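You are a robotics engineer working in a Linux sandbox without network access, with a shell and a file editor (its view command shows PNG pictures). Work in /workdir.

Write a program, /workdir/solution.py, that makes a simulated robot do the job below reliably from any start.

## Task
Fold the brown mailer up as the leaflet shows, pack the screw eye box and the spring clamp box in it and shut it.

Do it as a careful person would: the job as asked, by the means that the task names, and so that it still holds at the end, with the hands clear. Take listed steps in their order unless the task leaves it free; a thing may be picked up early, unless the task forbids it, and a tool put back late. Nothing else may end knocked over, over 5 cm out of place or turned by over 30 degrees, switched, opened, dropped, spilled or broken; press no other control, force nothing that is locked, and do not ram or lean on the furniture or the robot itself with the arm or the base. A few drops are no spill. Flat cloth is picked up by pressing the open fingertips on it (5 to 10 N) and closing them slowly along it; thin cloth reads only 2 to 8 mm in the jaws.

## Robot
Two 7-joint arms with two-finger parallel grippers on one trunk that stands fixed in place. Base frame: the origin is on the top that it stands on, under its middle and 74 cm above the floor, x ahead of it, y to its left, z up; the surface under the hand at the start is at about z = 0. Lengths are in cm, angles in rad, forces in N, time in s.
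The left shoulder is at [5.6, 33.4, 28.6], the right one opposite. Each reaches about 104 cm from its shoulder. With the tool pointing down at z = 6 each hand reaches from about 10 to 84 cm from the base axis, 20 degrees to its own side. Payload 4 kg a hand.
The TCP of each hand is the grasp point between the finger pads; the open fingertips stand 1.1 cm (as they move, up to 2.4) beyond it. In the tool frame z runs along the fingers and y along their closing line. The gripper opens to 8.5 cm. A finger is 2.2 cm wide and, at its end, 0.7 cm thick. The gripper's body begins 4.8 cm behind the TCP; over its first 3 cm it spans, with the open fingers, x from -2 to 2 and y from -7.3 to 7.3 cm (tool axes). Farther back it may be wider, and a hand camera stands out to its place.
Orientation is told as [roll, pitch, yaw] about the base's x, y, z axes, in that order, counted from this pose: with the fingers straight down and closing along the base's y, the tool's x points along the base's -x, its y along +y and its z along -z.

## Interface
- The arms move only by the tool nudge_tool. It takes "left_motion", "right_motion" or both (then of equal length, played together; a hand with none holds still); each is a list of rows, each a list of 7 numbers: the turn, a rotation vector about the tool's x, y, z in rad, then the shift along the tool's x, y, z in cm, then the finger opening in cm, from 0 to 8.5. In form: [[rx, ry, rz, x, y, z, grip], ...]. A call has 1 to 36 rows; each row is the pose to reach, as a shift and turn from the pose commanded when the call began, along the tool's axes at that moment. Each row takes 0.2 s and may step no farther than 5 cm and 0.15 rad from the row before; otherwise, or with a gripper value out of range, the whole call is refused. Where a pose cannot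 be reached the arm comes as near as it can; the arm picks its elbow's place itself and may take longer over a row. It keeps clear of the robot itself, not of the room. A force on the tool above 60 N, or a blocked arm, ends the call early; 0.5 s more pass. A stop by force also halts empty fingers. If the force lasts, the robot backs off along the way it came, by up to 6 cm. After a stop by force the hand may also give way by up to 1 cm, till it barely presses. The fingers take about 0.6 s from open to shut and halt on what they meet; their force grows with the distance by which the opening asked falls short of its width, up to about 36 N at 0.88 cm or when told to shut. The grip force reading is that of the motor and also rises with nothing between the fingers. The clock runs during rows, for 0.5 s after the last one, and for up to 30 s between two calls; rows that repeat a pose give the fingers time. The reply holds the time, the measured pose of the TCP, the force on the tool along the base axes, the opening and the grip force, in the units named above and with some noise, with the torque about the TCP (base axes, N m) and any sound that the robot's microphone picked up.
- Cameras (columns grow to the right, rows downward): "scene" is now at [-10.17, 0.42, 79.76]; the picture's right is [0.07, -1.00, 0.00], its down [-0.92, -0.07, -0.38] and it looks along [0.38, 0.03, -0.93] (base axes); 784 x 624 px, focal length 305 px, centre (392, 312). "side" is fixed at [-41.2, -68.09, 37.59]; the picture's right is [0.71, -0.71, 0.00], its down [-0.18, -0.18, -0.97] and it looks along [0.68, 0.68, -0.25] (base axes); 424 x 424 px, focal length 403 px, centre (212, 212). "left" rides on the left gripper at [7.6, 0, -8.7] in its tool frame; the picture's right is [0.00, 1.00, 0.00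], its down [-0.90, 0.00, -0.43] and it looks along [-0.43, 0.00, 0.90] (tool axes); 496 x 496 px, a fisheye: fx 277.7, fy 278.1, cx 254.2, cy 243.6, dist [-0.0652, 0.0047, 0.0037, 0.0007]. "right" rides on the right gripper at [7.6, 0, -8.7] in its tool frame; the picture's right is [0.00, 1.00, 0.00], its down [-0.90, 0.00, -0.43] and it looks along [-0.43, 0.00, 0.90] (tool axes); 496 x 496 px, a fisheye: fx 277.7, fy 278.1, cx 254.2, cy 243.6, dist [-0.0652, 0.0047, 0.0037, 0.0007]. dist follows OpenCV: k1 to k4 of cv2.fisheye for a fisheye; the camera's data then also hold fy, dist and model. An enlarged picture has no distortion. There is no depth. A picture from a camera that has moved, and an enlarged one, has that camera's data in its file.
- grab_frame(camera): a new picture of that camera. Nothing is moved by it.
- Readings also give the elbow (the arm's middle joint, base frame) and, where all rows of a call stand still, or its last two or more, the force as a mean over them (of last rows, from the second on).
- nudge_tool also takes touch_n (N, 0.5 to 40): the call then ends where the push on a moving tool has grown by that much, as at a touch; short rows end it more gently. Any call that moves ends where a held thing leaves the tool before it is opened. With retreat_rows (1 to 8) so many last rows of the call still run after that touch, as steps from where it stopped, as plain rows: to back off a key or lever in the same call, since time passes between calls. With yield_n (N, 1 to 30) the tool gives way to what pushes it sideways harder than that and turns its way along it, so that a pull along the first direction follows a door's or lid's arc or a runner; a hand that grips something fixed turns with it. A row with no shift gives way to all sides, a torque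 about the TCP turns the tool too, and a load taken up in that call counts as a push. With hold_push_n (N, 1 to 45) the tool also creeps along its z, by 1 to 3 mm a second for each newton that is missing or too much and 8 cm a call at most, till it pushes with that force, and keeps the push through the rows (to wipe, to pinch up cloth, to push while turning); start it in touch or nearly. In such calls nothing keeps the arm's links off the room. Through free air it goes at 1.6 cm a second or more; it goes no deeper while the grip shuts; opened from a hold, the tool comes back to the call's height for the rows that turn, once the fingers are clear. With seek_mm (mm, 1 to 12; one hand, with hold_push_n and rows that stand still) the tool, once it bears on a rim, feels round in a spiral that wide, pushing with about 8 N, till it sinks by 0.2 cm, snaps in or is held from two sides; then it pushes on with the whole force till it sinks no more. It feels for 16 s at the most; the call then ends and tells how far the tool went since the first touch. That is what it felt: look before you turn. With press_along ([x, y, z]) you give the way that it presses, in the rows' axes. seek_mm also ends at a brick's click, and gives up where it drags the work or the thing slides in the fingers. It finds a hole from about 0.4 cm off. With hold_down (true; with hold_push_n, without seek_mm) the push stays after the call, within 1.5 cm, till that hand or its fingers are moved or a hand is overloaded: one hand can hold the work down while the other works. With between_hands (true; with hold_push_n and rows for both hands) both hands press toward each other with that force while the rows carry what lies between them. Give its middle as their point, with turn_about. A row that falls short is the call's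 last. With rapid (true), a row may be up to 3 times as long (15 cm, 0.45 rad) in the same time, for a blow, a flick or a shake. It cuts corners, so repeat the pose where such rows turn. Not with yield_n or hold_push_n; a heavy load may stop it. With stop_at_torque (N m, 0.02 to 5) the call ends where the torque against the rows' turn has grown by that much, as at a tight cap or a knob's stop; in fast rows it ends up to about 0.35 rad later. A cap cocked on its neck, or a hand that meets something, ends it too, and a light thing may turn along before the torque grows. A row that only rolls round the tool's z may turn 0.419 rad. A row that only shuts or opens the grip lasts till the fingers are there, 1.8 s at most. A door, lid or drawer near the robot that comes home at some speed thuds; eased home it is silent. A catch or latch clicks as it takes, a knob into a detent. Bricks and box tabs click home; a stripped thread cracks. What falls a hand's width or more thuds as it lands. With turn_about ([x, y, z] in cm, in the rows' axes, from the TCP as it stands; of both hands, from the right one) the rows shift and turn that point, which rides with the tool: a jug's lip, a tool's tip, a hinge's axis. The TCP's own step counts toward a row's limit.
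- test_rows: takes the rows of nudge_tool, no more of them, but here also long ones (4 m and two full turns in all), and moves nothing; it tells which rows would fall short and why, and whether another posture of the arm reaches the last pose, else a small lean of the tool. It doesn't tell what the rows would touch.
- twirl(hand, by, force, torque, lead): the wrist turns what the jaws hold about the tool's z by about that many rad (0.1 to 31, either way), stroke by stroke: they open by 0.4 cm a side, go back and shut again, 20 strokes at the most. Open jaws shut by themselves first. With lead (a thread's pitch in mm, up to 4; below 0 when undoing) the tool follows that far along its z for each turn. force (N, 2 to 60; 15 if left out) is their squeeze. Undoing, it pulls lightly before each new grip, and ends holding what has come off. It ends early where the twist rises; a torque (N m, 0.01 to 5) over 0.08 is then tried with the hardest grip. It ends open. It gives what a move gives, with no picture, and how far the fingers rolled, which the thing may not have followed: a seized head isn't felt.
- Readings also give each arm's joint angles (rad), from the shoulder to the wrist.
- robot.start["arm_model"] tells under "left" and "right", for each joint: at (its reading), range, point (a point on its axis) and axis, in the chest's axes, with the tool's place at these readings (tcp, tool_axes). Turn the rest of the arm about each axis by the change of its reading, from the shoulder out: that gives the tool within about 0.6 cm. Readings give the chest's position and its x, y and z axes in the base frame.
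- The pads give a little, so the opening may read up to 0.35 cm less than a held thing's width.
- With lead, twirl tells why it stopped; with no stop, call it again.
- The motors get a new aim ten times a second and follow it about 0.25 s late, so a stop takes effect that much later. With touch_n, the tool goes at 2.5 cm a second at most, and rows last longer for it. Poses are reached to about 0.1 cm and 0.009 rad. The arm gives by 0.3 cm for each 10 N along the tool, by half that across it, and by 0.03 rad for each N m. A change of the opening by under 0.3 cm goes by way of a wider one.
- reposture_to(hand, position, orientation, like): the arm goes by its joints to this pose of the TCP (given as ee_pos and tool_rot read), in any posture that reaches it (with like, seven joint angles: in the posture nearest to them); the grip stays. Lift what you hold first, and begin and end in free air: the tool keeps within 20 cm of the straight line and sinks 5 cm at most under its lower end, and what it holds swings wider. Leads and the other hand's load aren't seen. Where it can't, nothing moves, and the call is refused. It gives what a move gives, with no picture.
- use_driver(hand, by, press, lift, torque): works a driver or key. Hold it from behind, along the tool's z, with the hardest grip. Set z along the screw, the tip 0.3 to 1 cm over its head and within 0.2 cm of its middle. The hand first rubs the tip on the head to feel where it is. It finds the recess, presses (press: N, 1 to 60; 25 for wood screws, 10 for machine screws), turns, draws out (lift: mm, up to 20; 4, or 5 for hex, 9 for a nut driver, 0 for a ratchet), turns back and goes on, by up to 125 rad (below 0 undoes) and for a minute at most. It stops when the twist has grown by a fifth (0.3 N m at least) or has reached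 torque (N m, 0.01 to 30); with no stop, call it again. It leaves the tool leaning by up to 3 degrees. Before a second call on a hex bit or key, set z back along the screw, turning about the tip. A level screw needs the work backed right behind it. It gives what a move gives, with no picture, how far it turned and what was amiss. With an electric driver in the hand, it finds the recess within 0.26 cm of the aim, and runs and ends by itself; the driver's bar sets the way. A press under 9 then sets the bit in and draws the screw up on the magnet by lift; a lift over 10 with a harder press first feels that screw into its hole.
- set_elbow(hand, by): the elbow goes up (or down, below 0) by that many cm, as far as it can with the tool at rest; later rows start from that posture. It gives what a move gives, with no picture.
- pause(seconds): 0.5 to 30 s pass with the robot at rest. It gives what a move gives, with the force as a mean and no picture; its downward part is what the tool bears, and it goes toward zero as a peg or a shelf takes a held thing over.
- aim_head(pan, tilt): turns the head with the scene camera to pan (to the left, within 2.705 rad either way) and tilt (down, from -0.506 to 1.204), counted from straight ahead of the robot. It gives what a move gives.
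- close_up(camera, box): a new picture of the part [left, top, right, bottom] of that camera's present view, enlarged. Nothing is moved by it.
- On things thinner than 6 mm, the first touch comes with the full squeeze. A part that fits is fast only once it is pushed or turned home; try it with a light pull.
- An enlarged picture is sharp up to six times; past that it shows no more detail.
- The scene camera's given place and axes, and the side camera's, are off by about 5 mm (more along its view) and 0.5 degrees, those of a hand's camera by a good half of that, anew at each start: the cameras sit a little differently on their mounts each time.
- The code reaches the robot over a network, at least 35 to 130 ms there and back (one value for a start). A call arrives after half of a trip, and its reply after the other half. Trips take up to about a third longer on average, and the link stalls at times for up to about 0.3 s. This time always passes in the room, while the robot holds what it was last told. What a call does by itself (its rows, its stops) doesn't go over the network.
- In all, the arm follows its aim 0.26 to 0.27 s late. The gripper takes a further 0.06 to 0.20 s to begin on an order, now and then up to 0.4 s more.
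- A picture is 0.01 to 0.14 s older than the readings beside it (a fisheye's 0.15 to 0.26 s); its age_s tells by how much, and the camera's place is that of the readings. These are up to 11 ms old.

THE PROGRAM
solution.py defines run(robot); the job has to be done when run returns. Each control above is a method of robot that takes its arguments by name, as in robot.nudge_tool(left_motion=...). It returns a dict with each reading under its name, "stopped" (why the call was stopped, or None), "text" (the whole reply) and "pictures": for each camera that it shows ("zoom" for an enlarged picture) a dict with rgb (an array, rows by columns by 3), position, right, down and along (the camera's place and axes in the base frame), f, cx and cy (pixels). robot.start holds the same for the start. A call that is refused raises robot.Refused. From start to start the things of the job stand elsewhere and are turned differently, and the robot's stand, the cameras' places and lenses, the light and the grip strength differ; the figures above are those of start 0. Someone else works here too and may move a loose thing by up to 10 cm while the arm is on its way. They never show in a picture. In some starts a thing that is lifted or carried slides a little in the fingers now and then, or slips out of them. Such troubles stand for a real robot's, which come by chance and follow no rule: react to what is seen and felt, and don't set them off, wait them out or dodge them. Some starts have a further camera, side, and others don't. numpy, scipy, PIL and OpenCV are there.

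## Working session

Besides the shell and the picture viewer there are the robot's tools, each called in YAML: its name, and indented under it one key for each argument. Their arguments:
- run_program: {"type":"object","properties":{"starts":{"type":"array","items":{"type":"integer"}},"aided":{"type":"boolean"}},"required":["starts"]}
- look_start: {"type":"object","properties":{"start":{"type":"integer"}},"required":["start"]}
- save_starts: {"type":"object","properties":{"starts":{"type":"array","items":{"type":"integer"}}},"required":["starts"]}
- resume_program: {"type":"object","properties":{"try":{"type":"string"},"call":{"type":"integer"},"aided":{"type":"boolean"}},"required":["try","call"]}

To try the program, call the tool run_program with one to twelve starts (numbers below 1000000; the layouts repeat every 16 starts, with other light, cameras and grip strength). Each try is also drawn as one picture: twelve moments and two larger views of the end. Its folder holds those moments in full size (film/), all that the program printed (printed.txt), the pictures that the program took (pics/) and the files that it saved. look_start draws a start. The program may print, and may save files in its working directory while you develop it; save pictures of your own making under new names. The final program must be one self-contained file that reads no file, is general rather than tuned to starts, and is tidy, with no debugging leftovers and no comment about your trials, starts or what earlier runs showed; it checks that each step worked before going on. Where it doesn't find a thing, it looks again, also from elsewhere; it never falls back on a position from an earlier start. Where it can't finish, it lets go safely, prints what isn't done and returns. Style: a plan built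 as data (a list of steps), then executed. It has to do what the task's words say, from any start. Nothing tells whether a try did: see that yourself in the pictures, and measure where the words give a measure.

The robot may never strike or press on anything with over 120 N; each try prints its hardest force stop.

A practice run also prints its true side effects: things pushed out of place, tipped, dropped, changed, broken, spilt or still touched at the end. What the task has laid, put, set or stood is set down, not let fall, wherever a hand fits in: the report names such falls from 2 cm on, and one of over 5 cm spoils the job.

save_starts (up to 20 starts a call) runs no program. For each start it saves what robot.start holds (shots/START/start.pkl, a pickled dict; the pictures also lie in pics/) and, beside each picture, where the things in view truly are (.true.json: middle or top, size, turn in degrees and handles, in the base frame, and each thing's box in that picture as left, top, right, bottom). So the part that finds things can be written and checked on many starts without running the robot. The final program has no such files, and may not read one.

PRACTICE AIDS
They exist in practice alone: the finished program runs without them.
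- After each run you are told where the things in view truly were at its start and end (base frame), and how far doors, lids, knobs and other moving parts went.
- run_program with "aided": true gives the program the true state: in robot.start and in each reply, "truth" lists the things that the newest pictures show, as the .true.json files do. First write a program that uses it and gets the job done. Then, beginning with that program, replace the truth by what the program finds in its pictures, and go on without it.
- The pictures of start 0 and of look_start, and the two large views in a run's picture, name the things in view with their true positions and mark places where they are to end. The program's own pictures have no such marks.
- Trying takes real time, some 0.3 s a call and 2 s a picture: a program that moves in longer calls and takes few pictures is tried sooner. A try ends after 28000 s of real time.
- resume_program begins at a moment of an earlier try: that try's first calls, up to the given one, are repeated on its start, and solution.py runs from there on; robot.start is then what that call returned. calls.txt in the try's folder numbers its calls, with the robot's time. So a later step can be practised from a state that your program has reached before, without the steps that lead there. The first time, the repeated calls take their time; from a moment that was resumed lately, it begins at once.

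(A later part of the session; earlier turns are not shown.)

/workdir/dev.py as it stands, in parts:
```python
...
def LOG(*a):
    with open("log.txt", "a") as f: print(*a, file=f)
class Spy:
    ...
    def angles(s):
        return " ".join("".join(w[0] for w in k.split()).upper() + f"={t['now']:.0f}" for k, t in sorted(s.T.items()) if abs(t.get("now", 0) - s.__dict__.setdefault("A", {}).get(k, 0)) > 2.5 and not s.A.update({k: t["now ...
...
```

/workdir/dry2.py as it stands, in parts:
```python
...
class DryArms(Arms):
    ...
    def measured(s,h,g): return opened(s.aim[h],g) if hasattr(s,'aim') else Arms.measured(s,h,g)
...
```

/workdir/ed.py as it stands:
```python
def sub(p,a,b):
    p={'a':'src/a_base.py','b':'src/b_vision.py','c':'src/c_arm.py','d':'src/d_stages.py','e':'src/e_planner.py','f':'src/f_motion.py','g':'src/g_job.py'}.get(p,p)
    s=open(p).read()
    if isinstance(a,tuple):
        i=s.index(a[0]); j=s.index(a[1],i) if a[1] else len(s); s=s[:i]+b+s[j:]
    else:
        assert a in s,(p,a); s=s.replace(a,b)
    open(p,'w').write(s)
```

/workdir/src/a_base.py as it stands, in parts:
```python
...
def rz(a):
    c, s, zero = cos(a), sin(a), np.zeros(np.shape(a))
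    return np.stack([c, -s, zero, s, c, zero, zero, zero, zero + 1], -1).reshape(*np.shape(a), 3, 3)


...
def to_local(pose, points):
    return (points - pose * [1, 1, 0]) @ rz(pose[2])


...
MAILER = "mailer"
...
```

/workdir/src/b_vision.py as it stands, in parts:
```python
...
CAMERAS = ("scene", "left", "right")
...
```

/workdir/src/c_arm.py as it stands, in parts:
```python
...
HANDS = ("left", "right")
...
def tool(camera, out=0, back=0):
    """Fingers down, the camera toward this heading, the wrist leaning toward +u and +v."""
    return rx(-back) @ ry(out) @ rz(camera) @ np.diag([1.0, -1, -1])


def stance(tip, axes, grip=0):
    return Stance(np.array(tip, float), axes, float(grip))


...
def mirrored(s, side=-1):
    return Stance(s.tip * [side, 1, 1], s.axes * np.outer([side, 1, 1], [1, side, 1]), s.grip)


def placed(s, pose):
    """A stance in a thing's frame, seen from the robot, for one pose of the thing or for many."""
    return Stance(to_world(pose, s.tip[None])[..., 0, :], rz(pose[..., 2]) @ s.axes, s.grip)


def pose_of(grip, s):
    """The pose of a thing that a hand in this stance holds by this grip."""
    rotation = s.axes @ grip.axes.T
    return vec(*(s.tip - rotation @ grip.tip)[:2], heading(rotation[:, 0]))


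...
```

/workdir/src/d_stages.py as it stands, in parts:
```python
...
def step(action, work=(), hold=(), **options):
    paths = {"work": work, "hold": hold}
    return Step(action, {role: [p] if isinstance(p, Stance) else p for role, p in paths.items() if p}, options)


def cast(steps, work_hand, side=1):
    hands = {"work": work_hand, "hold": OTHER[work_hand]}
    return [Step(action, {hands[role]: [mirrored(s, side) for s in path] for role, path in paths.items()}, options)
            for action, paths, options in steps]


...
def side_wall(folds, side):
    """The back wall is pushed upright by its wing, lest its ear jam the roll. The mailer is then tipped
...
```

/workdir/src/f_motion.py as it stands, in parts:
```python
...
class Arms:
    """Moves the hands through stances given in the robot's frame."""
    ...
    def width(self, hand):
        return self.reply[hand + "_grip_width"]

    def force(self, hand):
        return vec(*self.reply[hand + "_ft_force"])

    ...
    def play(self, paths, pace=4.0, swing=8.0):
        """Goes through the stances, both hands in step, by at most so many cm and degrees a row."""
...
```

```bash
cd /workdir && ./ln 081 351 335 362 150; cat > y4.py <<'E'
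import re,glob,sys
for d in sorted(sum((glob.glob(f'runs/{r}_start*') for r in sys.argv[1:]),[])):
    A={};o=[]
    try: L=open(d+'/log.txt',errors='ignore').read().split('\n')
    except: continue
    for i,l in enumerate(L):
        if l.startswith('#'): A.update({k:int(v) for k,v in re.findall(r'\b([A-Z]+)=(-?\d+)',l)})
        m=re.match(r'#(\d+) t\d+ move +([LR])\[ *(\S+) +(\S+) +(\S+) *\] F\[.*?\] g(5\.[6-9])',l)
        if m and 7<abs(float(m[3]))<9 and 6<float(m[5])<7.2:
            o.append(f"{m[2]}{m[3]},{m[4]} B{A.get('BW')} F{A.get('FW')}"+('!!' if 'stopped' in L[i+1] else ''))
    print(d[5:].replace('_start',':'),' | '.join(o))
E
python3 y4.py 072 073 081
```

```text
#337 press R[-9 0.6 6] F[-1 1 14] 
#338 R[-9.2 0.6 8.8] 
#338 listen 
#338 finish roll in the left wall 
#341 carry err[0.1 -0.2 -0.4] 
#342 L[5.9 -6.1 8.7] g5.0 gf0 
#346 reach R[-5.3 -6.9 9] g7.6 
#349 look err[-0 0 0.6] 378/416,0.00
#350 R[-5.5 -5.4 1.5] g0.3 
#350 take R[-5.5 -5.4 1.5] g0.3 gf19 
#352 carry err[-0.2 -0.1 -0.4] 
#357 reach L[16.5 9.9 12.1] 
#360 look err[-0 0 -0] 241/294,0.00
#361 L[22.7 -0.1 6.4] 
#362 L[21.9 -0.2 2.2] R[-5.7 -5.3 2.2] F[0 1 3] g0.3 gf19 
072:100 L8.6,-0.5 B90 F90 | R-8.1,-0.9 B90 F90
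072:101 L8.4,-1. B88 F90 | L-8.5,-0.8 B88 F90
072:92 L8.3,-1.1 B88 F90 | R-8.3,-0.8 B88 F90
072:93 L8.1,-1. B90 F89 | R-8.7,-0.8 B90 F89
072:94 L8.2,-0.8 B89 F89 | R-8.2,-0.9 B89 F89
072:95 R-7.8,-1.1 B90 F88 | L8.3,-0.9 B90 F91
072:96 R-8.5,-0.7 B87 F90 | L8.2,-0.9 B83 F90
072:97 L8.2,-0.9 B92 F90 | R-8.4,-0.9 B90 F90
072:98 R-8.2,-0.8 B90 F89 | L8.2,-0.9 B90 F89
072:99 L8.6,-0.9 B88 F89 | L-8.3,-1.1 B88 F89
073:102 R-8.4,-0.9 B87 F89 | L8.4,-0.9 B87 F89
073:103 L8.,-0.9 B89 F90 | R-8.5,-0.8 B89 F90
073:104 L8.3,-0.9 B91 F90 | R-8.2,-1.1 B91 F90
073:105 L8.5,-0.9 B91 F89 | R-8.2,-1. B91 F89
073:106 L8.3,-0.7 B88 F88 | L-8.3,-1.1 B88 F88
073:107 L8.2,-0.8 B90 F90!! | R-8.4,-1. B88 F90
073:108 L8.,-1. B92 F88 | R-8.4,-0.7 B90 F88
073:111 R-7.8,-1. B92 F89!! | L8.6,-1. B92 F89
073:112 R-8.3,-1. B90 F90 | L8.5,-0.9 B90 F90
073:116 L8.6,-0.8 B87 F89 | R-8.1,-0.8 B87 F89
081:340 L8.2,-0.9 B88 F89 | R-8.5,-0.8 B88 F89
081:351 R-7.8,-1.1 B91 F90!! | R-8.1,-0.7 B92 F90!! | R-8.5,-1. B92 F90 | L8.2,-1. B92 F90
081:383 L8.4,-0.9 B91 F90 | R-8.6,-0.9 B91 F90
081:398 L-8.4,-1. B92 F89 | L8.4,-0.9 B92 F89
081:500012 L8.2,-1.2 B92 F90 | R-8.2,-0.8 B89 F90
081:500015 L8.,-1. B92 F89 | R-8.5,-0.5 B89 F91
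```

```bash
cd /workdir && grep -a "stopped" runs/073_start107/log.txt runs/073_start111/log.txt | cut -c1-130; cat > y5.py <<'E'

def run(robot):
    r = Spy(robot); A = Arms(r); A.raise_elbow = lambda h: None; A.elbow_room = lambda h: 99
    def astride(inner, z, grip): return mirrored(stance((inner + grip / 2, -0.9, z), tool(-90, 0, -7), grip), -1)
    pose = pose_of(astride(5.3, 6.6, 5.8), A.aim["right"])
    for row in ((5.3,6.6,5.8),(5.3,5.7,5.6),(5.3, 4.8, 5.4),(5.25,4,5), (5.2, 3.2, 4.6), (5.8, 2, 3.7)):
        try: A.play({"right": [placed(astride(*row), pose)]*2}, pace=2)
        except Trouble as e: LOG(e); break
        finally:
            for c in CAMERAS: r.grab_frame(camera=c)
            P = r.pose(MAILER)
            print(row, to_local(P, A.measured("right", row[2]).tip), *[(A.force(h) @ rz(P[2])).round() for h in HANDS], A.width("right"), r.angles())
    print(pose, P)
E
X=y5.py ./mk 10 6
```

```text
runs/073_start107/log.txt:   ! 55 stopped in row 3 (right hand): the held thing left the tool; the commanded pose is now the measu
runs/073_start107/log.txt:   ! 109 stopped in row 3 (left hand): the held thing left the tool; the commanded pose is now the measu
runs/073_start107/log.txt:   ! 189 stopped in row 4 (left hand): the held thing left the tool; the commanded pose is now the measu
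runs/073_start111/log.txt:   ! 115 stopped in row 3 (right hand): the held thing left the tool; the commanded pose is now the meas
runs/073_start111/log.txt:   ! 196 stopped in row 3 (right hand): the held thing left the tool; the commanded pose is now the meas
runs/073_start111/log.txt:   ! 285 stopped in row 4 (right hand): the held thing left the tool; the commanded pose is now the meas
runs/073_start111/log.txt:   ! 366 stopped in row 12 (right hand): the force on the tool changed by as much as was asked; the comm
01:22:56
```

resume_program:
  try: "081_start351"
  call: 252
  aided: true

```text
start 351: the program ran to its end; ended at 486 s after 24 calls; force stops 0; side effects: parcel front is still touched; parcel left side is still touched; parcel left inner is still touched; picture: runs/082_start351/film.png
truly, at the start (base frame, cm): brown mailer middle [19.5, 4.0, 0.2], turned 46.0 degrees; screw eye box middle [19.5, 37.4, 1.0], turned 152.0 degrees; brown mailer inside top [19.2, 4.3, 0.3], turned 46.0 degrees; spring clamp box middle [18.6, -34.1, 0.9], turned 35.0 degrees; leaflet middle [45.3, -4.7, 13.3], turned -95.0 degrees; brown mailer right inner wall middle [32.3, 17.0, 0.2], turned to 0.0 degrees (shut 90.0, open 0.0); brown mailer front wall middle [25.3, -1.7, 0.2], turned to 0.0 degrees (shut 90.0, open 0.0); brown mailer right wall top middle [30.2, 14.9, 0.2], turned to 0.0 degrees (shut 90.0, open 0.0); brown mailer right front ear middle [33.2, 6.5, 0.2], turned to -0.0 degrees (shut 90.0, open 0.0); brown mailer right outer wall middle [28.0, 12.7, 0.2], turned to -0.0 degrees (shut 90.0, open 0.0); brown mailer left front ear middle [17.3, -9.7, 0.2], turned to -0.0 degrees (shut 90.0, open 0.0); brown mailer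 right back ear middle [21.7, 17.7, 0.2], turned to 0.0 degrees (shut 90.0, open 0.0); brown mailer left outer wall middle [11.1, -4.6, 0.2], turned to -0.0 degrees (shut 90.0, open 0.0); brown mailer right lid wing middle [15.1, 22.7, 0.2], turned to 0.0 degrees (shut 90.0, open 0.0); brown mailer left wall top middle [8.9, -6.8, 0.2], turned to 0.0 degrees (shut 90.0, open 0.0); brown mailer back wall middle [13.7, 9.7, 0.2], turned to -0.0 degrees (shut 90.0, open 0.0)
truly, at the end (base frame, cm): brown mailer middle [25.9, -35.8, 0.2], turned 85.0 degrees; screw eye box middle [44.1, -46.7, 1.0], turned 105.0 degrees; brown mailer inside top [25.5, -35.8, 0.3], turned 85.0 degrees; spring clamp box middle [51.8, 24.2, 0.9], turned 116.0 degrees; brown mailer left inner wall middle [25.4, -42.6, 3.5], turned to 39.6 degrees (shut 90.0, open 0.0); brown mailer left wall top middle [25.2, -44.7, 5.6], turned to 99.3 degrees (shut 90.0, open 0.0); brown mailer left outer wall middle [25.2, -45.1, 2.9], turned to 90.4 degrees (shut 90.0, open 0.0); brown mailer left front ear middle [28.2, -45.0, 2.8], turned to 90.0 degrees (shut 90.0, open 0.0); brown mailer right front ear middle [29.7, -27.1, 2.8], turned to 90.7 degrees (shut 90.0, open 0.0); brown mailer left back ear middle [22.2, -44.5, 2.8], turned to 90.3 degrees (shut 90.0, open 0.0); brown mailer front wall middle [31.3, -36.2, 2.9], turned to 90.0 degrees (shut 90.0, open 0.0); brown mailer right back ear middle [23.6, -26.4, 2.9], turned to 85.7 degrees (shut 90.0, open 0.0); brown mailer right outer wall middle [26.9, -23.7, 0.3], turned to 0.8 degrees (shut 90.0, open 0.0); brown mailer left lid wing middle [19.7, -45.5, 11.0], turned to 1.2 degrees (shut 90.0, open 0.0); brown mailer back wall middle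 [20.5, -35.4, 3.0], turned to 89.2 degrees (shut 90.0, open 0.0); brown mailer right wall top middle [27.2, -20.6, 0.3], turned to 1.2 degrees (shut 90.0, open 0.0)
truly, parts that move: brown mailer right inner wall turns from 90 (shut) to 0 (open) degrees: 0 at the start, 0 to 0 on the way, -0 at the end; brown mailer front wall turns from 90 (shut) to 0 (open) degrees: 0 at the start, 0 to 149.7 on the way, 90 at the end; brown mailer right wall top turns from 90 (shut) to 0 (open) degrees: 0 at the start, 0 to 1.7 on the way, 1.2 at the end; brown mailer right front ear turns from 90 (shut) to 0 (open) degrees: -0 at the start, -30.1 to 165.5 on the way, 90.7 at the end; brown mailer right outer wall turns from 90 (shut) to 0 (open) degrees: -0 at the start, -0 to 4.1 on the way, 0.8 at the end; brown mailer left front ear turns from 90 (shut) to 0 (open) degrees: -0 at the start, -30.1 to 162 on the way, 90 at the end; brown mailer right back ear turns from 90 (shut) to 0 (open) degrees: 0 at the start, -67.8 to 154.5 on the way, 85.7 at the end; brown mailer left outer wall turns from 90 (shut) to 0 (open) degrees: -0 at the start, -0 to 90.5 on the way, 90.4 at the end
(5.3, 6.6, 5.8) [-7.75 -1.09  6.68] [-0. -0.  0.] [ 0. -0.  1.] 5.83 BW=89 FW=90 LBE=90 LFE=90 LIW=10 LOW=83 LWT=81 RBE=86 RFE=91
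(5.3, 5.7, 5.6) [-7.79 -0.99  5.74] [1. 1. 1.] [ 1. -0.  1.] 5.64 LWT=92
(5.3, 4.8, 5.4) [-7.48 -0.87  4.85] [-2. -0. -1.] [ 1. -0.  3.] 5.44 LIW=16
(5.25, 4, 5) [-7.24 -0.83  4.04] [ 1.  0. -0.] [-0. -1.  2.] 5.08 LIW=23 LOW=87
(5.2, 3.2, 4.6) [-7.17 -0.91  3.3 ] [1. 0. 0.] [-3. -0.  4.] 4.68 LOW=90 LWT=99
(5.8, 2, 3.7) [-7.47 -1.08  2.18] [ 5. -1.  0.] [-7.  0.  7.] 3.85 LIW=40
[ 26.11 -35.55  85.47] [ 25.9 -35.8  85. ]
```

```bash
cd /workdir && cat > y5.py <<'E'

def run(robot):
    r = Spy(robot); A = Arms(r); A.raise_elbow = lambda h: None; A.elbow_room = lambda h: 99
    def astride(inner, z, grip): return mirrored(stance((inner + grip / 2, -0.9, z), tool(-90, 0, -7), grip), -1)
    pose = pose_of(astride(5.3, 6.6, 5.8), A.aim["right"])
    for rows in (((5.3, 4.8, 5.4),(5.2, 3.2, 4.6), (5.8, 2.6, 3.7)),):
        try: A.play({"right": [placed(astride(*row), pose) for row in rows]}, pace=2)
        except Trouble as e: print(e); break
        finally:
            print([l for l in A.reply["text"].split("\n") if "press" in l or "touch" in l])
            for c in CAMERAS: r.grab_frame(camera=c)
            P = r.pose(MAILER)
            print(to_local(P, A.measured("right", A.width("right")).tip), *[(A.force(h) @ rz(P[2])).round() for h in HANDS], A.width("right"), r.angles())
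E
X=y5.py ./mk 10 6
```

```text
01:35:27
```

resume_program:
  try: "081_start351"
  call: 252
  aided: true

```text
start 351: the program ran to its end; ended at 482 s after 5 calls; force stops 0; side effects: parcel front is still touched; parcel left side is still touched; parcel left inner is still touched; picture: runs/083_start351/film.png
truly, at the start (base frame, cm): brown mailer middle [19.5, 4.0, 0.2], turned 46.0 degrees; screw eye box middle [19.5, 37.4, 1.0], turned 152.0 degrees; brown mailer inside top [19.2, 4.3, 0.3], turned 46.0 degrees; spring clamp box middle [18.6, -34.1, 0.9], turned 35.0 degrees; leaflet middle [45.3, -4.7, 13.3], turned -95.0 degrees; brown mailer right inner wall middle [32.3, 17.0, 0.2], turned to 0.0 degrees (shut 90.0, open 0.0); brown mailer front wall middle [25.3, -1.7, 0.2], turned to 0.0 degrees (shut 90.0, open 0.0); brown mailer right wall top middle [30.2, 14.9, 0.2], turned to 0.0 degrees (shut 90.0, open 0.0); brown mailer right front ear middle [33.2, 6.5, 0.2], turned to -0.0 degrees (shut 90.0, open 0.0); brown mailer right outer wall middle [28.0, 12.7, 0.2], turned to -0.0 degrees (shut 90.0, open 0.0); brown mailer left front ear middle [17.3, -9.7, 0.2], turned to -0.0 degrees (shut 90.0, open 0.0); brown mailer right back ear middle [21.7, 17.7, 0.2], turned to 0.0 degrees (shut 90.0, open 0.0); brown mailer left outer wall middle [11.1, -4.6, 0.2], turned to -0.0 degrees (shut 90.0, open 0.0); brown mailer right lid wing middle [15.1, 22.7, 0.2], turned to 0.0 degrees (shut 90.0, open 0.0); brown mailer left wall top middle [8.9, -6.8, 0.2], turned to 0.0 degrees (shut 90.0, open 0.0); brown mailer back wall middle [13.7, 9.7, 0.2], turned to -0.0 degrees (shut 90.0, open 0.0)
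truly, at the end (base frame, cm): brown mailer middle [26.0, -35.8, 0.2], turned 86.0 degrees; screw eye box middle [44.1, -46.7, 1.0], turned 105.0 degrees; brown mailer inside top [25.6, -35.7, 0.3], turned 86.0 degrees; spring clamp box middle [51.8, 24.2, 0.9], turned 116.0 degrees; brown mailer left wall top middle [25.3, -44.7, 5.6], turned to 98.5 degrees (shut 90.0, open 0.0); brown mailer left inner wall middle [25.5, -42.5, 3.6], turned to 37.1 degrees (shut 90.0, open 0.0); brown mailer left outer wall middle [25.3, -45.1, 2.9], turned to 90.6 degrees (shut 90.0, open 0.0); brown mailer left front ear middle [28.4, -44.8, 2.8], turned to 94.0 degrees (shut 90.0, open 0.0); brown mailer right front ear middle [29.7, -27.1, 2.8], turned to 90.7 degrees (shut 90.0, open 0.0); brown mailer front wall middle [31.4, -36.2, 2.9], turned to 90.0 degrees (shut 90.0, open 0.0); brown mailer right back ear middle [23.6, -26.4, 2.8], turned to 85.6 degrees (shut 90.0, open 0.0); brown mailer left lid wing middle [19.8, -45.5, 11.0], turned to 1.2 degrees (shut 90.0, open 0.0); brown mailer right outer wall middle [26.9, -23.7, 0.2], turned to 0.7 degrees (shut 90.0, open 0.0); brown mailer back wall middle [20.6, -35.4, 2.9], turned to 89.0 degrees (shut 90.0, open 0.0); brown mailer lid middle [20.5, -35.4, 10.9], turned to 0.3 degrees (shut 90.0, open 0.0); brown mailer right wall top middle [27.1, -20.6, 0.2], turned to 1.2 degrees (shut 90.0, open 0.0)
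truly, parts that move: brown mailer right inner wall turns from 90 (shut) to 0 (open) degrees: 0 at the start, 0 to 0 on the way, 0 at the end; brown mailer front wall turns from 90 (shut) to 0 (open) degrees: 0 at the start, 0 to 90 on the way, 90 at the end; brown mailer right wall top turns from 90 (shut) to 0 (open) degrees: 0 at the start, 0 to 1.2 on the way, 1.2 at the end; brown mailer right front ear turns from 90 (shut) to 0 (open) degrees: -0 at the start, -0 to 90.7 on the way, 90.7 at the end; brown mailer right outer wall turns from 90 (shut) to 0 (open) degrees: -0 at the start, -0 to 0.9 on the way, 0.7 at the end; brown mailer left front ear turns from 90 (shut) to 0 (open) degrees: -0 at the start, -0 to 94.3 on the way, 94 at the end; brown mailer right back ear turns from 90 (shut) to 0 (open) degrees: 0 at the start, 0 to 85.7 on the way, 85.6 at the end; brown mailer left outer wall turns from 90 (shut) to 0 (open) degrees: -0 at the start, -0 to 90.6 on the way, 90.6 at the end
[]
[-7.53 -0.91  2.68] [ 2. -2.  0.] [-2.  2.  3.] 3.81 BW=89 FW=90 LBE=94 LFE=94 LIW=37 LOW=91 LWT=98 RBE=86 RFE=91
```

```bash
cd /workdir && cat > y5.py <<'E'

def run(robot):
    r = Spy(robot)
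    print({"".join(x[0] for x in k.split()).upper(): t["now"] for k, t in r.T.items() if "now" in t})
    for c in CAMERAS: r.grab_frame(camera=c)
    r.close_up(camera="right", box=[120, 130, 380, 390])
E
X=y5.py ./mk 10 6
```

```text
01:36:49
```

resume_program:
  try: "081_start351"
  call: 253
  aided: true

```text
start 351: the program ran to its end; ended at 480 s after 4 calls; force stops 1, the hardest at 62 N; side effects: parcel front is still touched; parcel left side is still touched; parcel left inner is still touched; picture: runs/084_start351/film.png
truly, at the start (base frame, cm): brown mailer middle [19.5, 4.0, 0.2], turned 46.0 degrees; screw eye box middle [19.5, 37.4, 1.0], turned 152.0 degrees; brown mailer inside top [19.2, 4.3, 0.3], turned 46.0 degrees; spring clamp box middle [18.6, -34.1, 0.9], turned 35.0 degrees; leaflet middle [45.3, -4.7, 13.3], turned -95.0 degrees; brown mailer right inner wall middle [32.3, 17.0, 0.2], turned to 0.0 degrees (shut 90.0, open 0.0); brown mailer front wall middle [25.3, -1.7, 0.2], turned to 0.0 degrees (shut 90.0, open 0.0); brown mailer right wall top middle [30.2, 14.9, 0.2], turned to 0.0 degrees (shut 90.0, open 0.0); brown mailer right front ear middle [33.2, 6.5, 0.2], turned to -0.0 degrees (shut 90.0, open 0.0); brown mailer right outer wall middle [28.0, 12.7, 0.2], turned to -0.0 degrees (shut 90.0, open 0.0); brown mailer left front ear middle [17.3, -9.7, 0.2], turned to -0.0 degrees (shut 90.0, open 0.0); brown mailer right back ear middle [21.7, 17.7, 0.2], turned to 0.0 degrees (shut 90.0, open 0.0); brown mailer left outer wall middle [11.1, -4.6, 0.2], turned to -0.0 degrees (shut 90.0, open 0.0); brown mailer right lid wing middle [15.1, 22.7, 0.2], turned to 0.0 degrees (shut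 90.0, open 0.0); brown mailer left wall top middle [8.9, -6.8, 0.2], turned to 0.0 degrees (shut 90.0, open 0.0); brown mailer back wall middle [13.7, 9.7, 0.2], turned to -0.0 degrees (shut 90.0, open 0.0)
truly, at the end (base frame, cm): brown mailer middle [25.8, -35.9, 0.2], turned 86.0 degrees; screw eye box middle [44.1, -46.7, 1.0], turned 105.0 degrees; brown mailer inside top [25.4, -35.9, 0.3], turned 86.0 degrees; spring clamp box middle [51.8, 24.2, 0.9], turned 116.0 degrees; brown mailer left wall top middle [25.1, -44.8, 5.7], turned to 87.5 degrees (shut 90.0, open 0.0); brown mailer left inner wall middle [25.3, -42.1, 4.5], turned to 28.5 degrees (shut 90.0, open 0.0); brown mailer right front ear middle [29.5, -27.2, 2.8], turned to 90.7 degrees (shut 90.0, open 0.0); brown mailer left outer wall middle [25.1, -45.2, 2.9], turned to 90.4 degrees (shut 90.0, open 0.0); brown mailer left front ear middle [28.2, -45.1, 2.8], turned to 90.0 degrees (shut 90.0, open 0.0); brown mailer front wall middle [31.2, -36.3, 2.9], turned to 89.9 degrees (shut 90.0, open 0.0); brown mailer left lid wing middle [19.4, -45.6, 11.0], turned to 1.3 degrees (shut 90.0, open 0.0); brown mailer right outer wall middle [26.7, -23.8, 0.2], turned to 0.9 degrees (shut 90.0, open 0.0); brown mailer right back ear middle [23.4, -26.5, 2.8], turned to 85.7 degrees (shut 90.0, open 0.0); brown mailer lid middle [20.2, -35.5, 10.9], turned to 0.3 degrees (shut 90.0, open 0.0); brown mailer back wall middle [20.3, -35.5, 2.9], turned to 88.4 degrees (shut 90.0, open 0.0); brown mailer right wall top middle [27.0, -20.8, 0.3], turned to 1.2 degrees (shut 90.0, open 0.0)
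truly, parts that move: brown mailer right inner wall turns from 90 (shut) to 0 (open) degrees: 0 at the start, 0 to 0 on the way, 0 at the end; brown mailer front wall turns from 90 (shut) to 0 (open) degrees: 0 at the start, 0 to 90.1 on the way, 89.9 at the end; brown mailer right wall top turns from 90 (shut) to 0 (open) degrees: 0 at the start, 0 to 1.2 on the way, 1.2 at the end; brown mailer right front ear turns from 90 (shut) to 0 (open) degrees: -0 at the start, -0 to 90.7 on the way, 90.7 at the end; brown mailer right outer wall turns from 90 (shut) to 0 (open) degrees: -0 at the start, -0 to 1 on the way, 0.9 at the end; brown mailer left front ear turns from 90 (shut) to 0 (open) degrees: -0 at the start, -0 to 92 on the way, 90 at the end; brown mailer right back ear turns from 90 (shut) to 0 (open) degrees: 0 at the start, 0 to 85.7 on the way, 85.7 at the end; brown mailer left outer wall turns from 90 (shut) to 0 (open) degrees: -0 at the start, -0 to 90.4 on the way, 90.4 at the end
{'LWT': 82.0, 'LIW': 25.4, 'RFE': 90.7, 'LOW': 88.9, 'LFE': 92.0, 'FW': 90.1, 'LBE': 92.7, 'LLW': 1.3, 'RBE': 85.7, 'ROW': 1.0, 'L': 0.3, 'BW': 88.5}
```

```bash
cd /workdir && ls runs/084_start351/pics | grep png | tr '\n' ' '; python3 - <<'E'
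from PIL import Image
import glob
fs=sorted(glob.glob('runs/084_start351/pics/*.png'))[-4:]
ims=[Image.open(f).convert('RGB') for f in fs]
ims[0]=ims[0].crop((380,120,780,520))
W=Image.new('RGB',(1500,500))
for i,im in enumerate(ims[:3]): W.paste(im.resize((500,500)),(500*i,0))
W.save('/tmp/a.png')
E
```

```text
293_scene.png 294_left.png 295_right.png 296_zoom.png 
```

View /tmp/a.png

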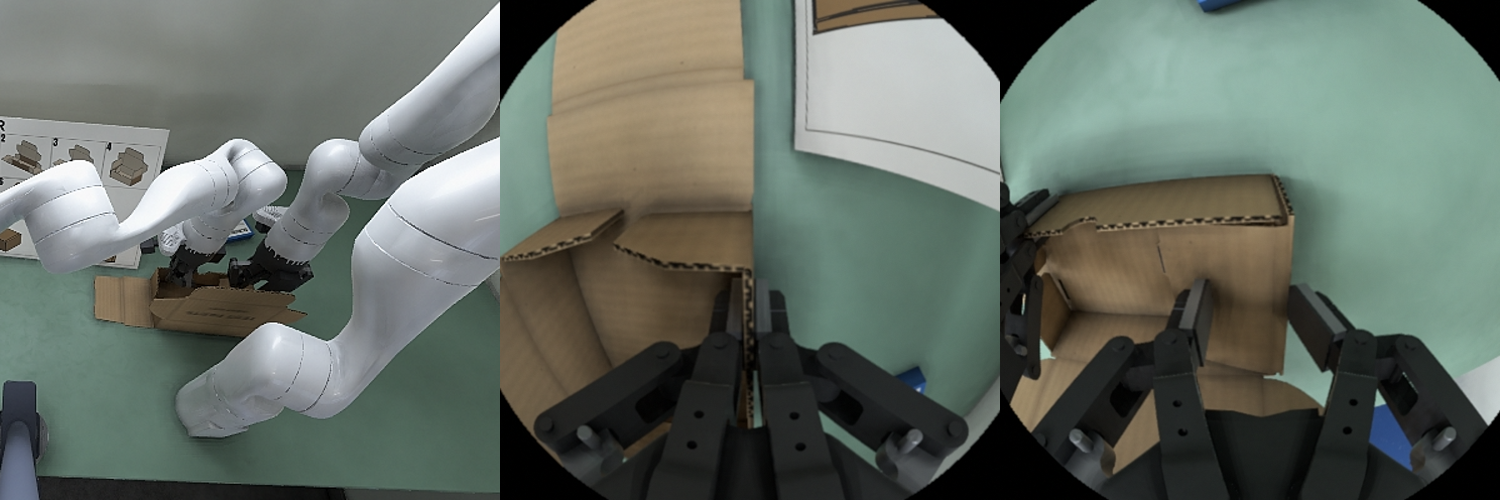

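```bash
cd /workdir && python3 - <<'E'
from ed import sub
sub('d','''        step("move", work=astride(5.3, 6.6, 5.8), pace=0.5),
        step("move", work=[astride(*row) for row in (
            (5.3, 4.8, 5.4), (5.2, 3.2, 4.6), (5.8, 2, 3.7), (7, 1, 2.5), (8, 0.9, 1.5), (8.6, 0.9, 0.7),
            (8.95, 0.9, 0), (8.95, 0.9, 0))], pace=2),
''','''        step("move", work=[astride(5.3, 6.6, 6.4), astride(5.3, 5.1, 6.4), astride(5.3, 5, 4.4)], pace=0.5),
        step("move", work=[astride(*row) for row in (
            (5.2, 3.2, 4.5), (5.8, 2, 3.7), (7, 1, 2.5), (8, 0.9, 1.5), (8.6, 0.9, 0.7),
            (8.95, 0.9, 0), (8.95, 0.9, 0))], pace=2),
''')
sub('d','''    to get under the side wall's edge, and that wall is raised, rolled in, pinched and pressed home."""''',
'''    to get under the side wall's edge. That wall is raised, held upright by one finger while the other
    rolls it in, pinched and pressed home."""''')
E
cat > y5.py <<'E'

def run(robot):
    r = Spy(robot); A = Arms(r); A.raise_elbow = lambda h: None; A.elbow_room = lambda h: 99
    steps = cast(side_wall({"front": 87}, -1).steps, "right", -1)
    A.aim["right"] = A.measured("right", 0)
    pose = pose_of(steps[7].paths["right"][-1], A.aim["right"])
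    for a, paths, o in steps[8:13]:
        try: A.play({"right": [placed(s, pose) for s in paths["right"]]}, **o)
        except Trouble as e: print(e); break
        finally:
            P = r.pose(MAILER)
            print(to_local(P, A.measured("right", A.width("right")).tip), *[(A.force(h) @ rz(P[2])).round() for h in HANDS], A.width("right"), r.angles(), A.heard)
E
X=y5.py ./mk 10 6
```

```text
01:38:31
```

resume_program:
  try: "081_start351"
  call: 301
  aided: true

```text
start 351: the program ran to its end; ended at 581 s after 5 calls; force stops 1, the hardest at 62 N; side effects: parcel front is still touched; picture: runs/085_start351/film.png
truly, at the start (base frame, cm): brown mailer middle [19.5, 4.0, 0.2], turned 46.0 degrees; screw eye box middle [19.5, 37.4, 1.0], turned 152.0 degrees; brown mailer inside top [19.2, 4.3, 0.3], turned 46.0 degrees; spring clamp box middle [18.6, -34.1, 0.9], turned 35.0 degrees; leaflet middle [45.3, -4.7, 13.3], turned -95.0 degrees; brown mailer right inner wall middle [32.3, 17.0, 0.2], turned to 0.0 degrees (shut 90.0, open 0.0); brown mailer front wall middle [25.3, -1.7, 0.2], turned to 0.0 degrees (shut 90.0, open 0.0); brown mailer right wall top middle [30.2, 14.9, 0.2], turned to 0.0 degrees (shut 90.0, open 0.0); brown mailer right front ear middle [33.2, 6.5, 0.2], turned to -0.0 degrees (shut 90.0, open 0.0); brown mailer right outer wall middle [28.0, 12.7, 0.2], turned to -0.0 degrees (shut 90.0, open 0.0); brown mailer left front ear middle [17.3, -9.7, 0.2], turned to -0.0 degrees (shut 90.0, open 0.0); brown mailer right back ear middle [21.7, 17.7, 0.2], turned to 0.0 degrees (shut 90.0, open 0.0); brown mailer left outer wall middle [11.1, -4.6, 0.2], turned to -0.0 degrees (shut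 90.0, open 0.0); brown mailer right lid wing middle [15.1, 22.7, 0.2], turned to 0.0 degrees (shut 90.0, open 0.0); brown mailer left wall top middle [8.9, -6.8, 0.2], turned to 0.0 degrees (shut 90.0, open 0.0); brown mailer back wall middle [13.7, 9.7, 0.2], turned to -0.0 degrees (shut 90.0, open 0.0)
truly, at the end (base frame, cm): brown mailer middle [23.6, 10.1, 0.2], turned 96.0 degrees; screw eye box middle [44.1, -46.7, 1.0], turned 105.0 degrees; brown mailer inside top [23.2, 10.1, 0.4], turned 96.0 degrees; brown mailer left wall top middle [24.4, 1.2, 5.9], turned to 75.2 degrees (shut 90.0, open 0.0); brown mailer right front ear middle [25.7, 19.4, 2.9], turned to 90.7 degrees (shut 90.0, open 0.0); brown mailer front wall middle [29.0, 10.7, 3.0], turned to 89.5 degrees (shut 90.0, open 0.0); brown mailer left inner wall middle [24.4, 1.5, 3.2], turned to 103.8 degrees (shut 90.0, open 0.0); brown mailer left lid wing middle [19.0, -0.5, 11.0], turned to 1.2 degrees (shut 90.0, open 0.0); brown mailer left outer wall middle [24.5, 0.8, 3.0], turned to 89.7 degrees (shut 90.0, open 0.0); brown mailer left front ear middle [27.5, 1.5, 2.9], turned to 89.5 degrees (shut 90.0, open 0.0); brown mailer left back ear middle [21.4, 0.9, 2.9], turned to 89.5 degrees (shut 90.0, open 0.0); brown mailer right outer wall middle [22.4, 22.2, 0.2], turned to 0.9 degrees (shut 90.0, open 0.0); brown mailer right back ear middle [19.6, 19.0, 2.8], turned to 85.6 degrees (shut 90.0, open 0.0); brown mailer lid middle [17.9, 9.6, 10.9], turned to 0.3 degrees (shut 90.0, open 0.0); brown mailer right wall top middle [22.1, 25.3, 0.3], turned to 1.2 degrees (shut 90.0, open 0.0); brown mailer back wall middle [18.1, 9.6, 2.9], turned to 88.8 degrees (shut 90.0, open 0.0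)
truly, parts that move: brown mailer right inner wall turns from 90 (shut) to 0 (open) degrees: 0 at the start, 0 to 1.3 on the way, 1.3 at the end; brown mailer front wall turns from 90 (shut) to 0 (open) degrees: 0 at the start, 0 to 90.6 on the way, 89.5 at the end; brown mailer right wall top turns from 90 (shut) to 0 (open) degrees: 0 at the start, 0 to 1.7 on the way, 1.2 at the end; brown mailer right front ear turns from 90 (shut) to 0 (open) degrees: -0 at the start, -0 to 90.7 on the way, 90.7 at the end; brown mailer right outer wall turns from 90 (shut) to 0 (open) degrees: -0 at the start, -0 to 4 on the way, 0.9 at the end; brown mailer left front ear turns from 90 (shut) to 0 (open) degrees: -0 at the start, -0 to 92 on the way, 89.5 at the end; brown mailer right back ear turns from 90 (shut) to 0 (open) degrees: 0 at the start, 0 to 85.7 on the way, 85.6 at the end; brown mailer left outer wall turns from 90 (shut) to 0 (open) degrees: -0 at the start, -0 to 90.4 on the way, 89.7 at the end
[-7.48 -0.68  5.14] [ 1.  0. -2.] [ 1. -0.  1.] 4.25 BW=89 FW=90 LBE=91 LFE=90 LIW=27 LOW=89 LWT=79 RBE=86 RFE=91 
[-8.62 -0.68  1.61] [ 2. -1. -2.] [ 1.  2. 14.] 1.87 LIW=86 
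[-8.93 -0.71  2.32] [0. 0. 3.] [-1. -0. -4.] 1.01 LIW=110 LWT=70 
[-8.98 -0.69  0.98] [ 2. -1. -0.] [-1.  1. -0.] 1.04 LIW=104 LWT=75 
[-8.76  0.6   6.9 ] [ 0. -1.  0.] [-0. -0. -1.] 0.0
```

```bash
cd /workdir && for s in 340 383 398; do grep -a -B9 "finish roll" runs/081_start$s/log.txt | grep -av "listen\|finish" | sed -E 's/ +/ /g; s/ t[0-9]+//; s/ move//; s/err\[[^]]*\]//; s/\[ /[/g' | cut -c1-75 | paste -sd'|'; echo; done
```

```text
#337 L[8.2 -0.9 6.6] F[0 1 1] g5.8 ROW=83 RWT=82 |#338 L[8.6 -1. 1.8] F[-6 0 28] g1.9 RIW=83 ROW=89 |#339 L[9. -0.9 2.4] F[1 0 1] g1.0 RIW=103 RWT=77 | ! 340 heard: click, click|#340 L[9. -0.9 0.7] F[-1 0 -1] g1.0 RIW=98 RWT=82 |#341 L[8.8 0.5 6.8] F[0 0 0] g0.0 |#343 press L[8.9 0.4 6. ] F[0 2 18] g0.0 RIW=94 RWT=85 |#344 L[8.9 0.6 9. ] F[1 0 0] g0.0 |--|#373 R[-8.5 -0.8 6.7] F[0 -1 2] g5.8 LOW=85 LWT=77 |#374 R[-8.6 -0.9 2. ] F[4 3 20] g2.0 LIW=78 LOW=89 LWT=87 |#375 R[-9.1 -0.8 2.3] F[1 0 -3] g0.9 LIW=111 LWT=69 |#376 R[-9. -0.7 0.8] F[2 1 0] g1.0 LIW=102 LWT=79 |#377 R[-9.1 0.7 6.7] F[0 0 0] g0.0 | ! 378 heard: click, click|#380 press R[-9. 0.7 6. ] F[-2 -1 15] g0.0 LIW=98 |#381 R[-9.1 0.7 8.9] F[0 1 0] g0.0 

#332 L[8.4 -0.9 6.8] F[0 0 1] g5.9 ROW=84 RWT=76 |#333 L[9. -0.9 1.3] F[-1 1 11] g1.0 RIW=101 ROW=90 RWT=79 | ! 334 heard: click, click|#334 L[9. -0.9 2.6] F[-3 0 -1] g1.0 |#335 L[9.1 -0.9 0.9] F[-2 0 -1] g1.1 |#336 L[9.1 0.4 6.9] F[0 1 0] g0.0 RIW=98 |#338 press L[9.1 0.3 6. ] F[-1 0 15] g0.0 |#339 L[8.9 0.5 9.2] F[0 0 0] g0.0 |--|#366 R[-8.6 -0.9 6.7] F[0 0 1] g5.9 LOW=84 LWT=78 |#367 R[-9. -1. 1.4] F[2 0 10] g0.9 LIW=107 LOW=90 LWT=73 |#368 R[-9. -0.8 2.4] F[3 0 0] g1.0 LIW=103 LWT=77 | ! 369 heard: click, click|#369 R[-9. -0.8 0.9] F[3 0 1] g1.0 LIW=99 LWT=82 |#370 R[-9.3 0.6 6.8] F[0 -1 0] g0.0 |#374 press R[-9.1 0.6 6.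 ] F[-1 1 17] g0.0 |#375 R[-9.3 0.4 9. ] F[-1 0 0] g0.0 

#272 L[-8.4 -1. 6.7] F[0 0 2] g5.8 LOW=81 LWT=82 |#273 L[-9. -0.9 1.6] F[2 -1 17] g0.9 LIW=108 LOW=90 LWT=72 |#274 L[-9. -1. 2.5] F[2 -1 3] g0.9 LIW=104 LWT=76 | ! 275 heard: click, click|#275 L[-9. -1. 0.9] F[2 1 -1] g1.0 LIW=99 LWT=81 |#276 L[-9.1 0.5 6.8] F[0 0 0] g0.0 |#278 press L[-9. 0.3 6. ] F[1 -2 15] g0.0 |#279 L[-9.2 0.4 9. ] F[0 -1 0] g0.0 |--|#312 L[8.4 -0.9 6.6] F[0 0 2] g5.9 ROW=83 RWT=80 |#313 L[9. -0.9 1.3] F[0 2 11] g0.9 RIW=106 ROW=90 RWT=74 |#314 L[9. -0.9 2.4] F[-3 0 1] g0.9 RIW=103 RWT=77 | ! 315 heard: click, click|#315 L[9. -0.9 0.8] F[-1 0 1] g1.0 RIW=97 RWT=83 |#316 L[9.1 0.6 6.8] F[0 1 0] g0.0 |#319 press L[9. 0.5 6. ] F[0 0 16] g0.0 |#320 L[9. 0.4 9. ] F[1 1 1] g0.0 
```

```bash
cd /workdir && ./mk final && md5sum solution.py && awk 'length>120' solution.py | wc -l && grep -c "truth\|pickle\|open(" solution.py; mkdir -p old/src_086 && cp src/*.py old/src_086/
```

```text
01:42:06
fb3cc191740c9b215cd463b44b745125  solution.py
0
0
```

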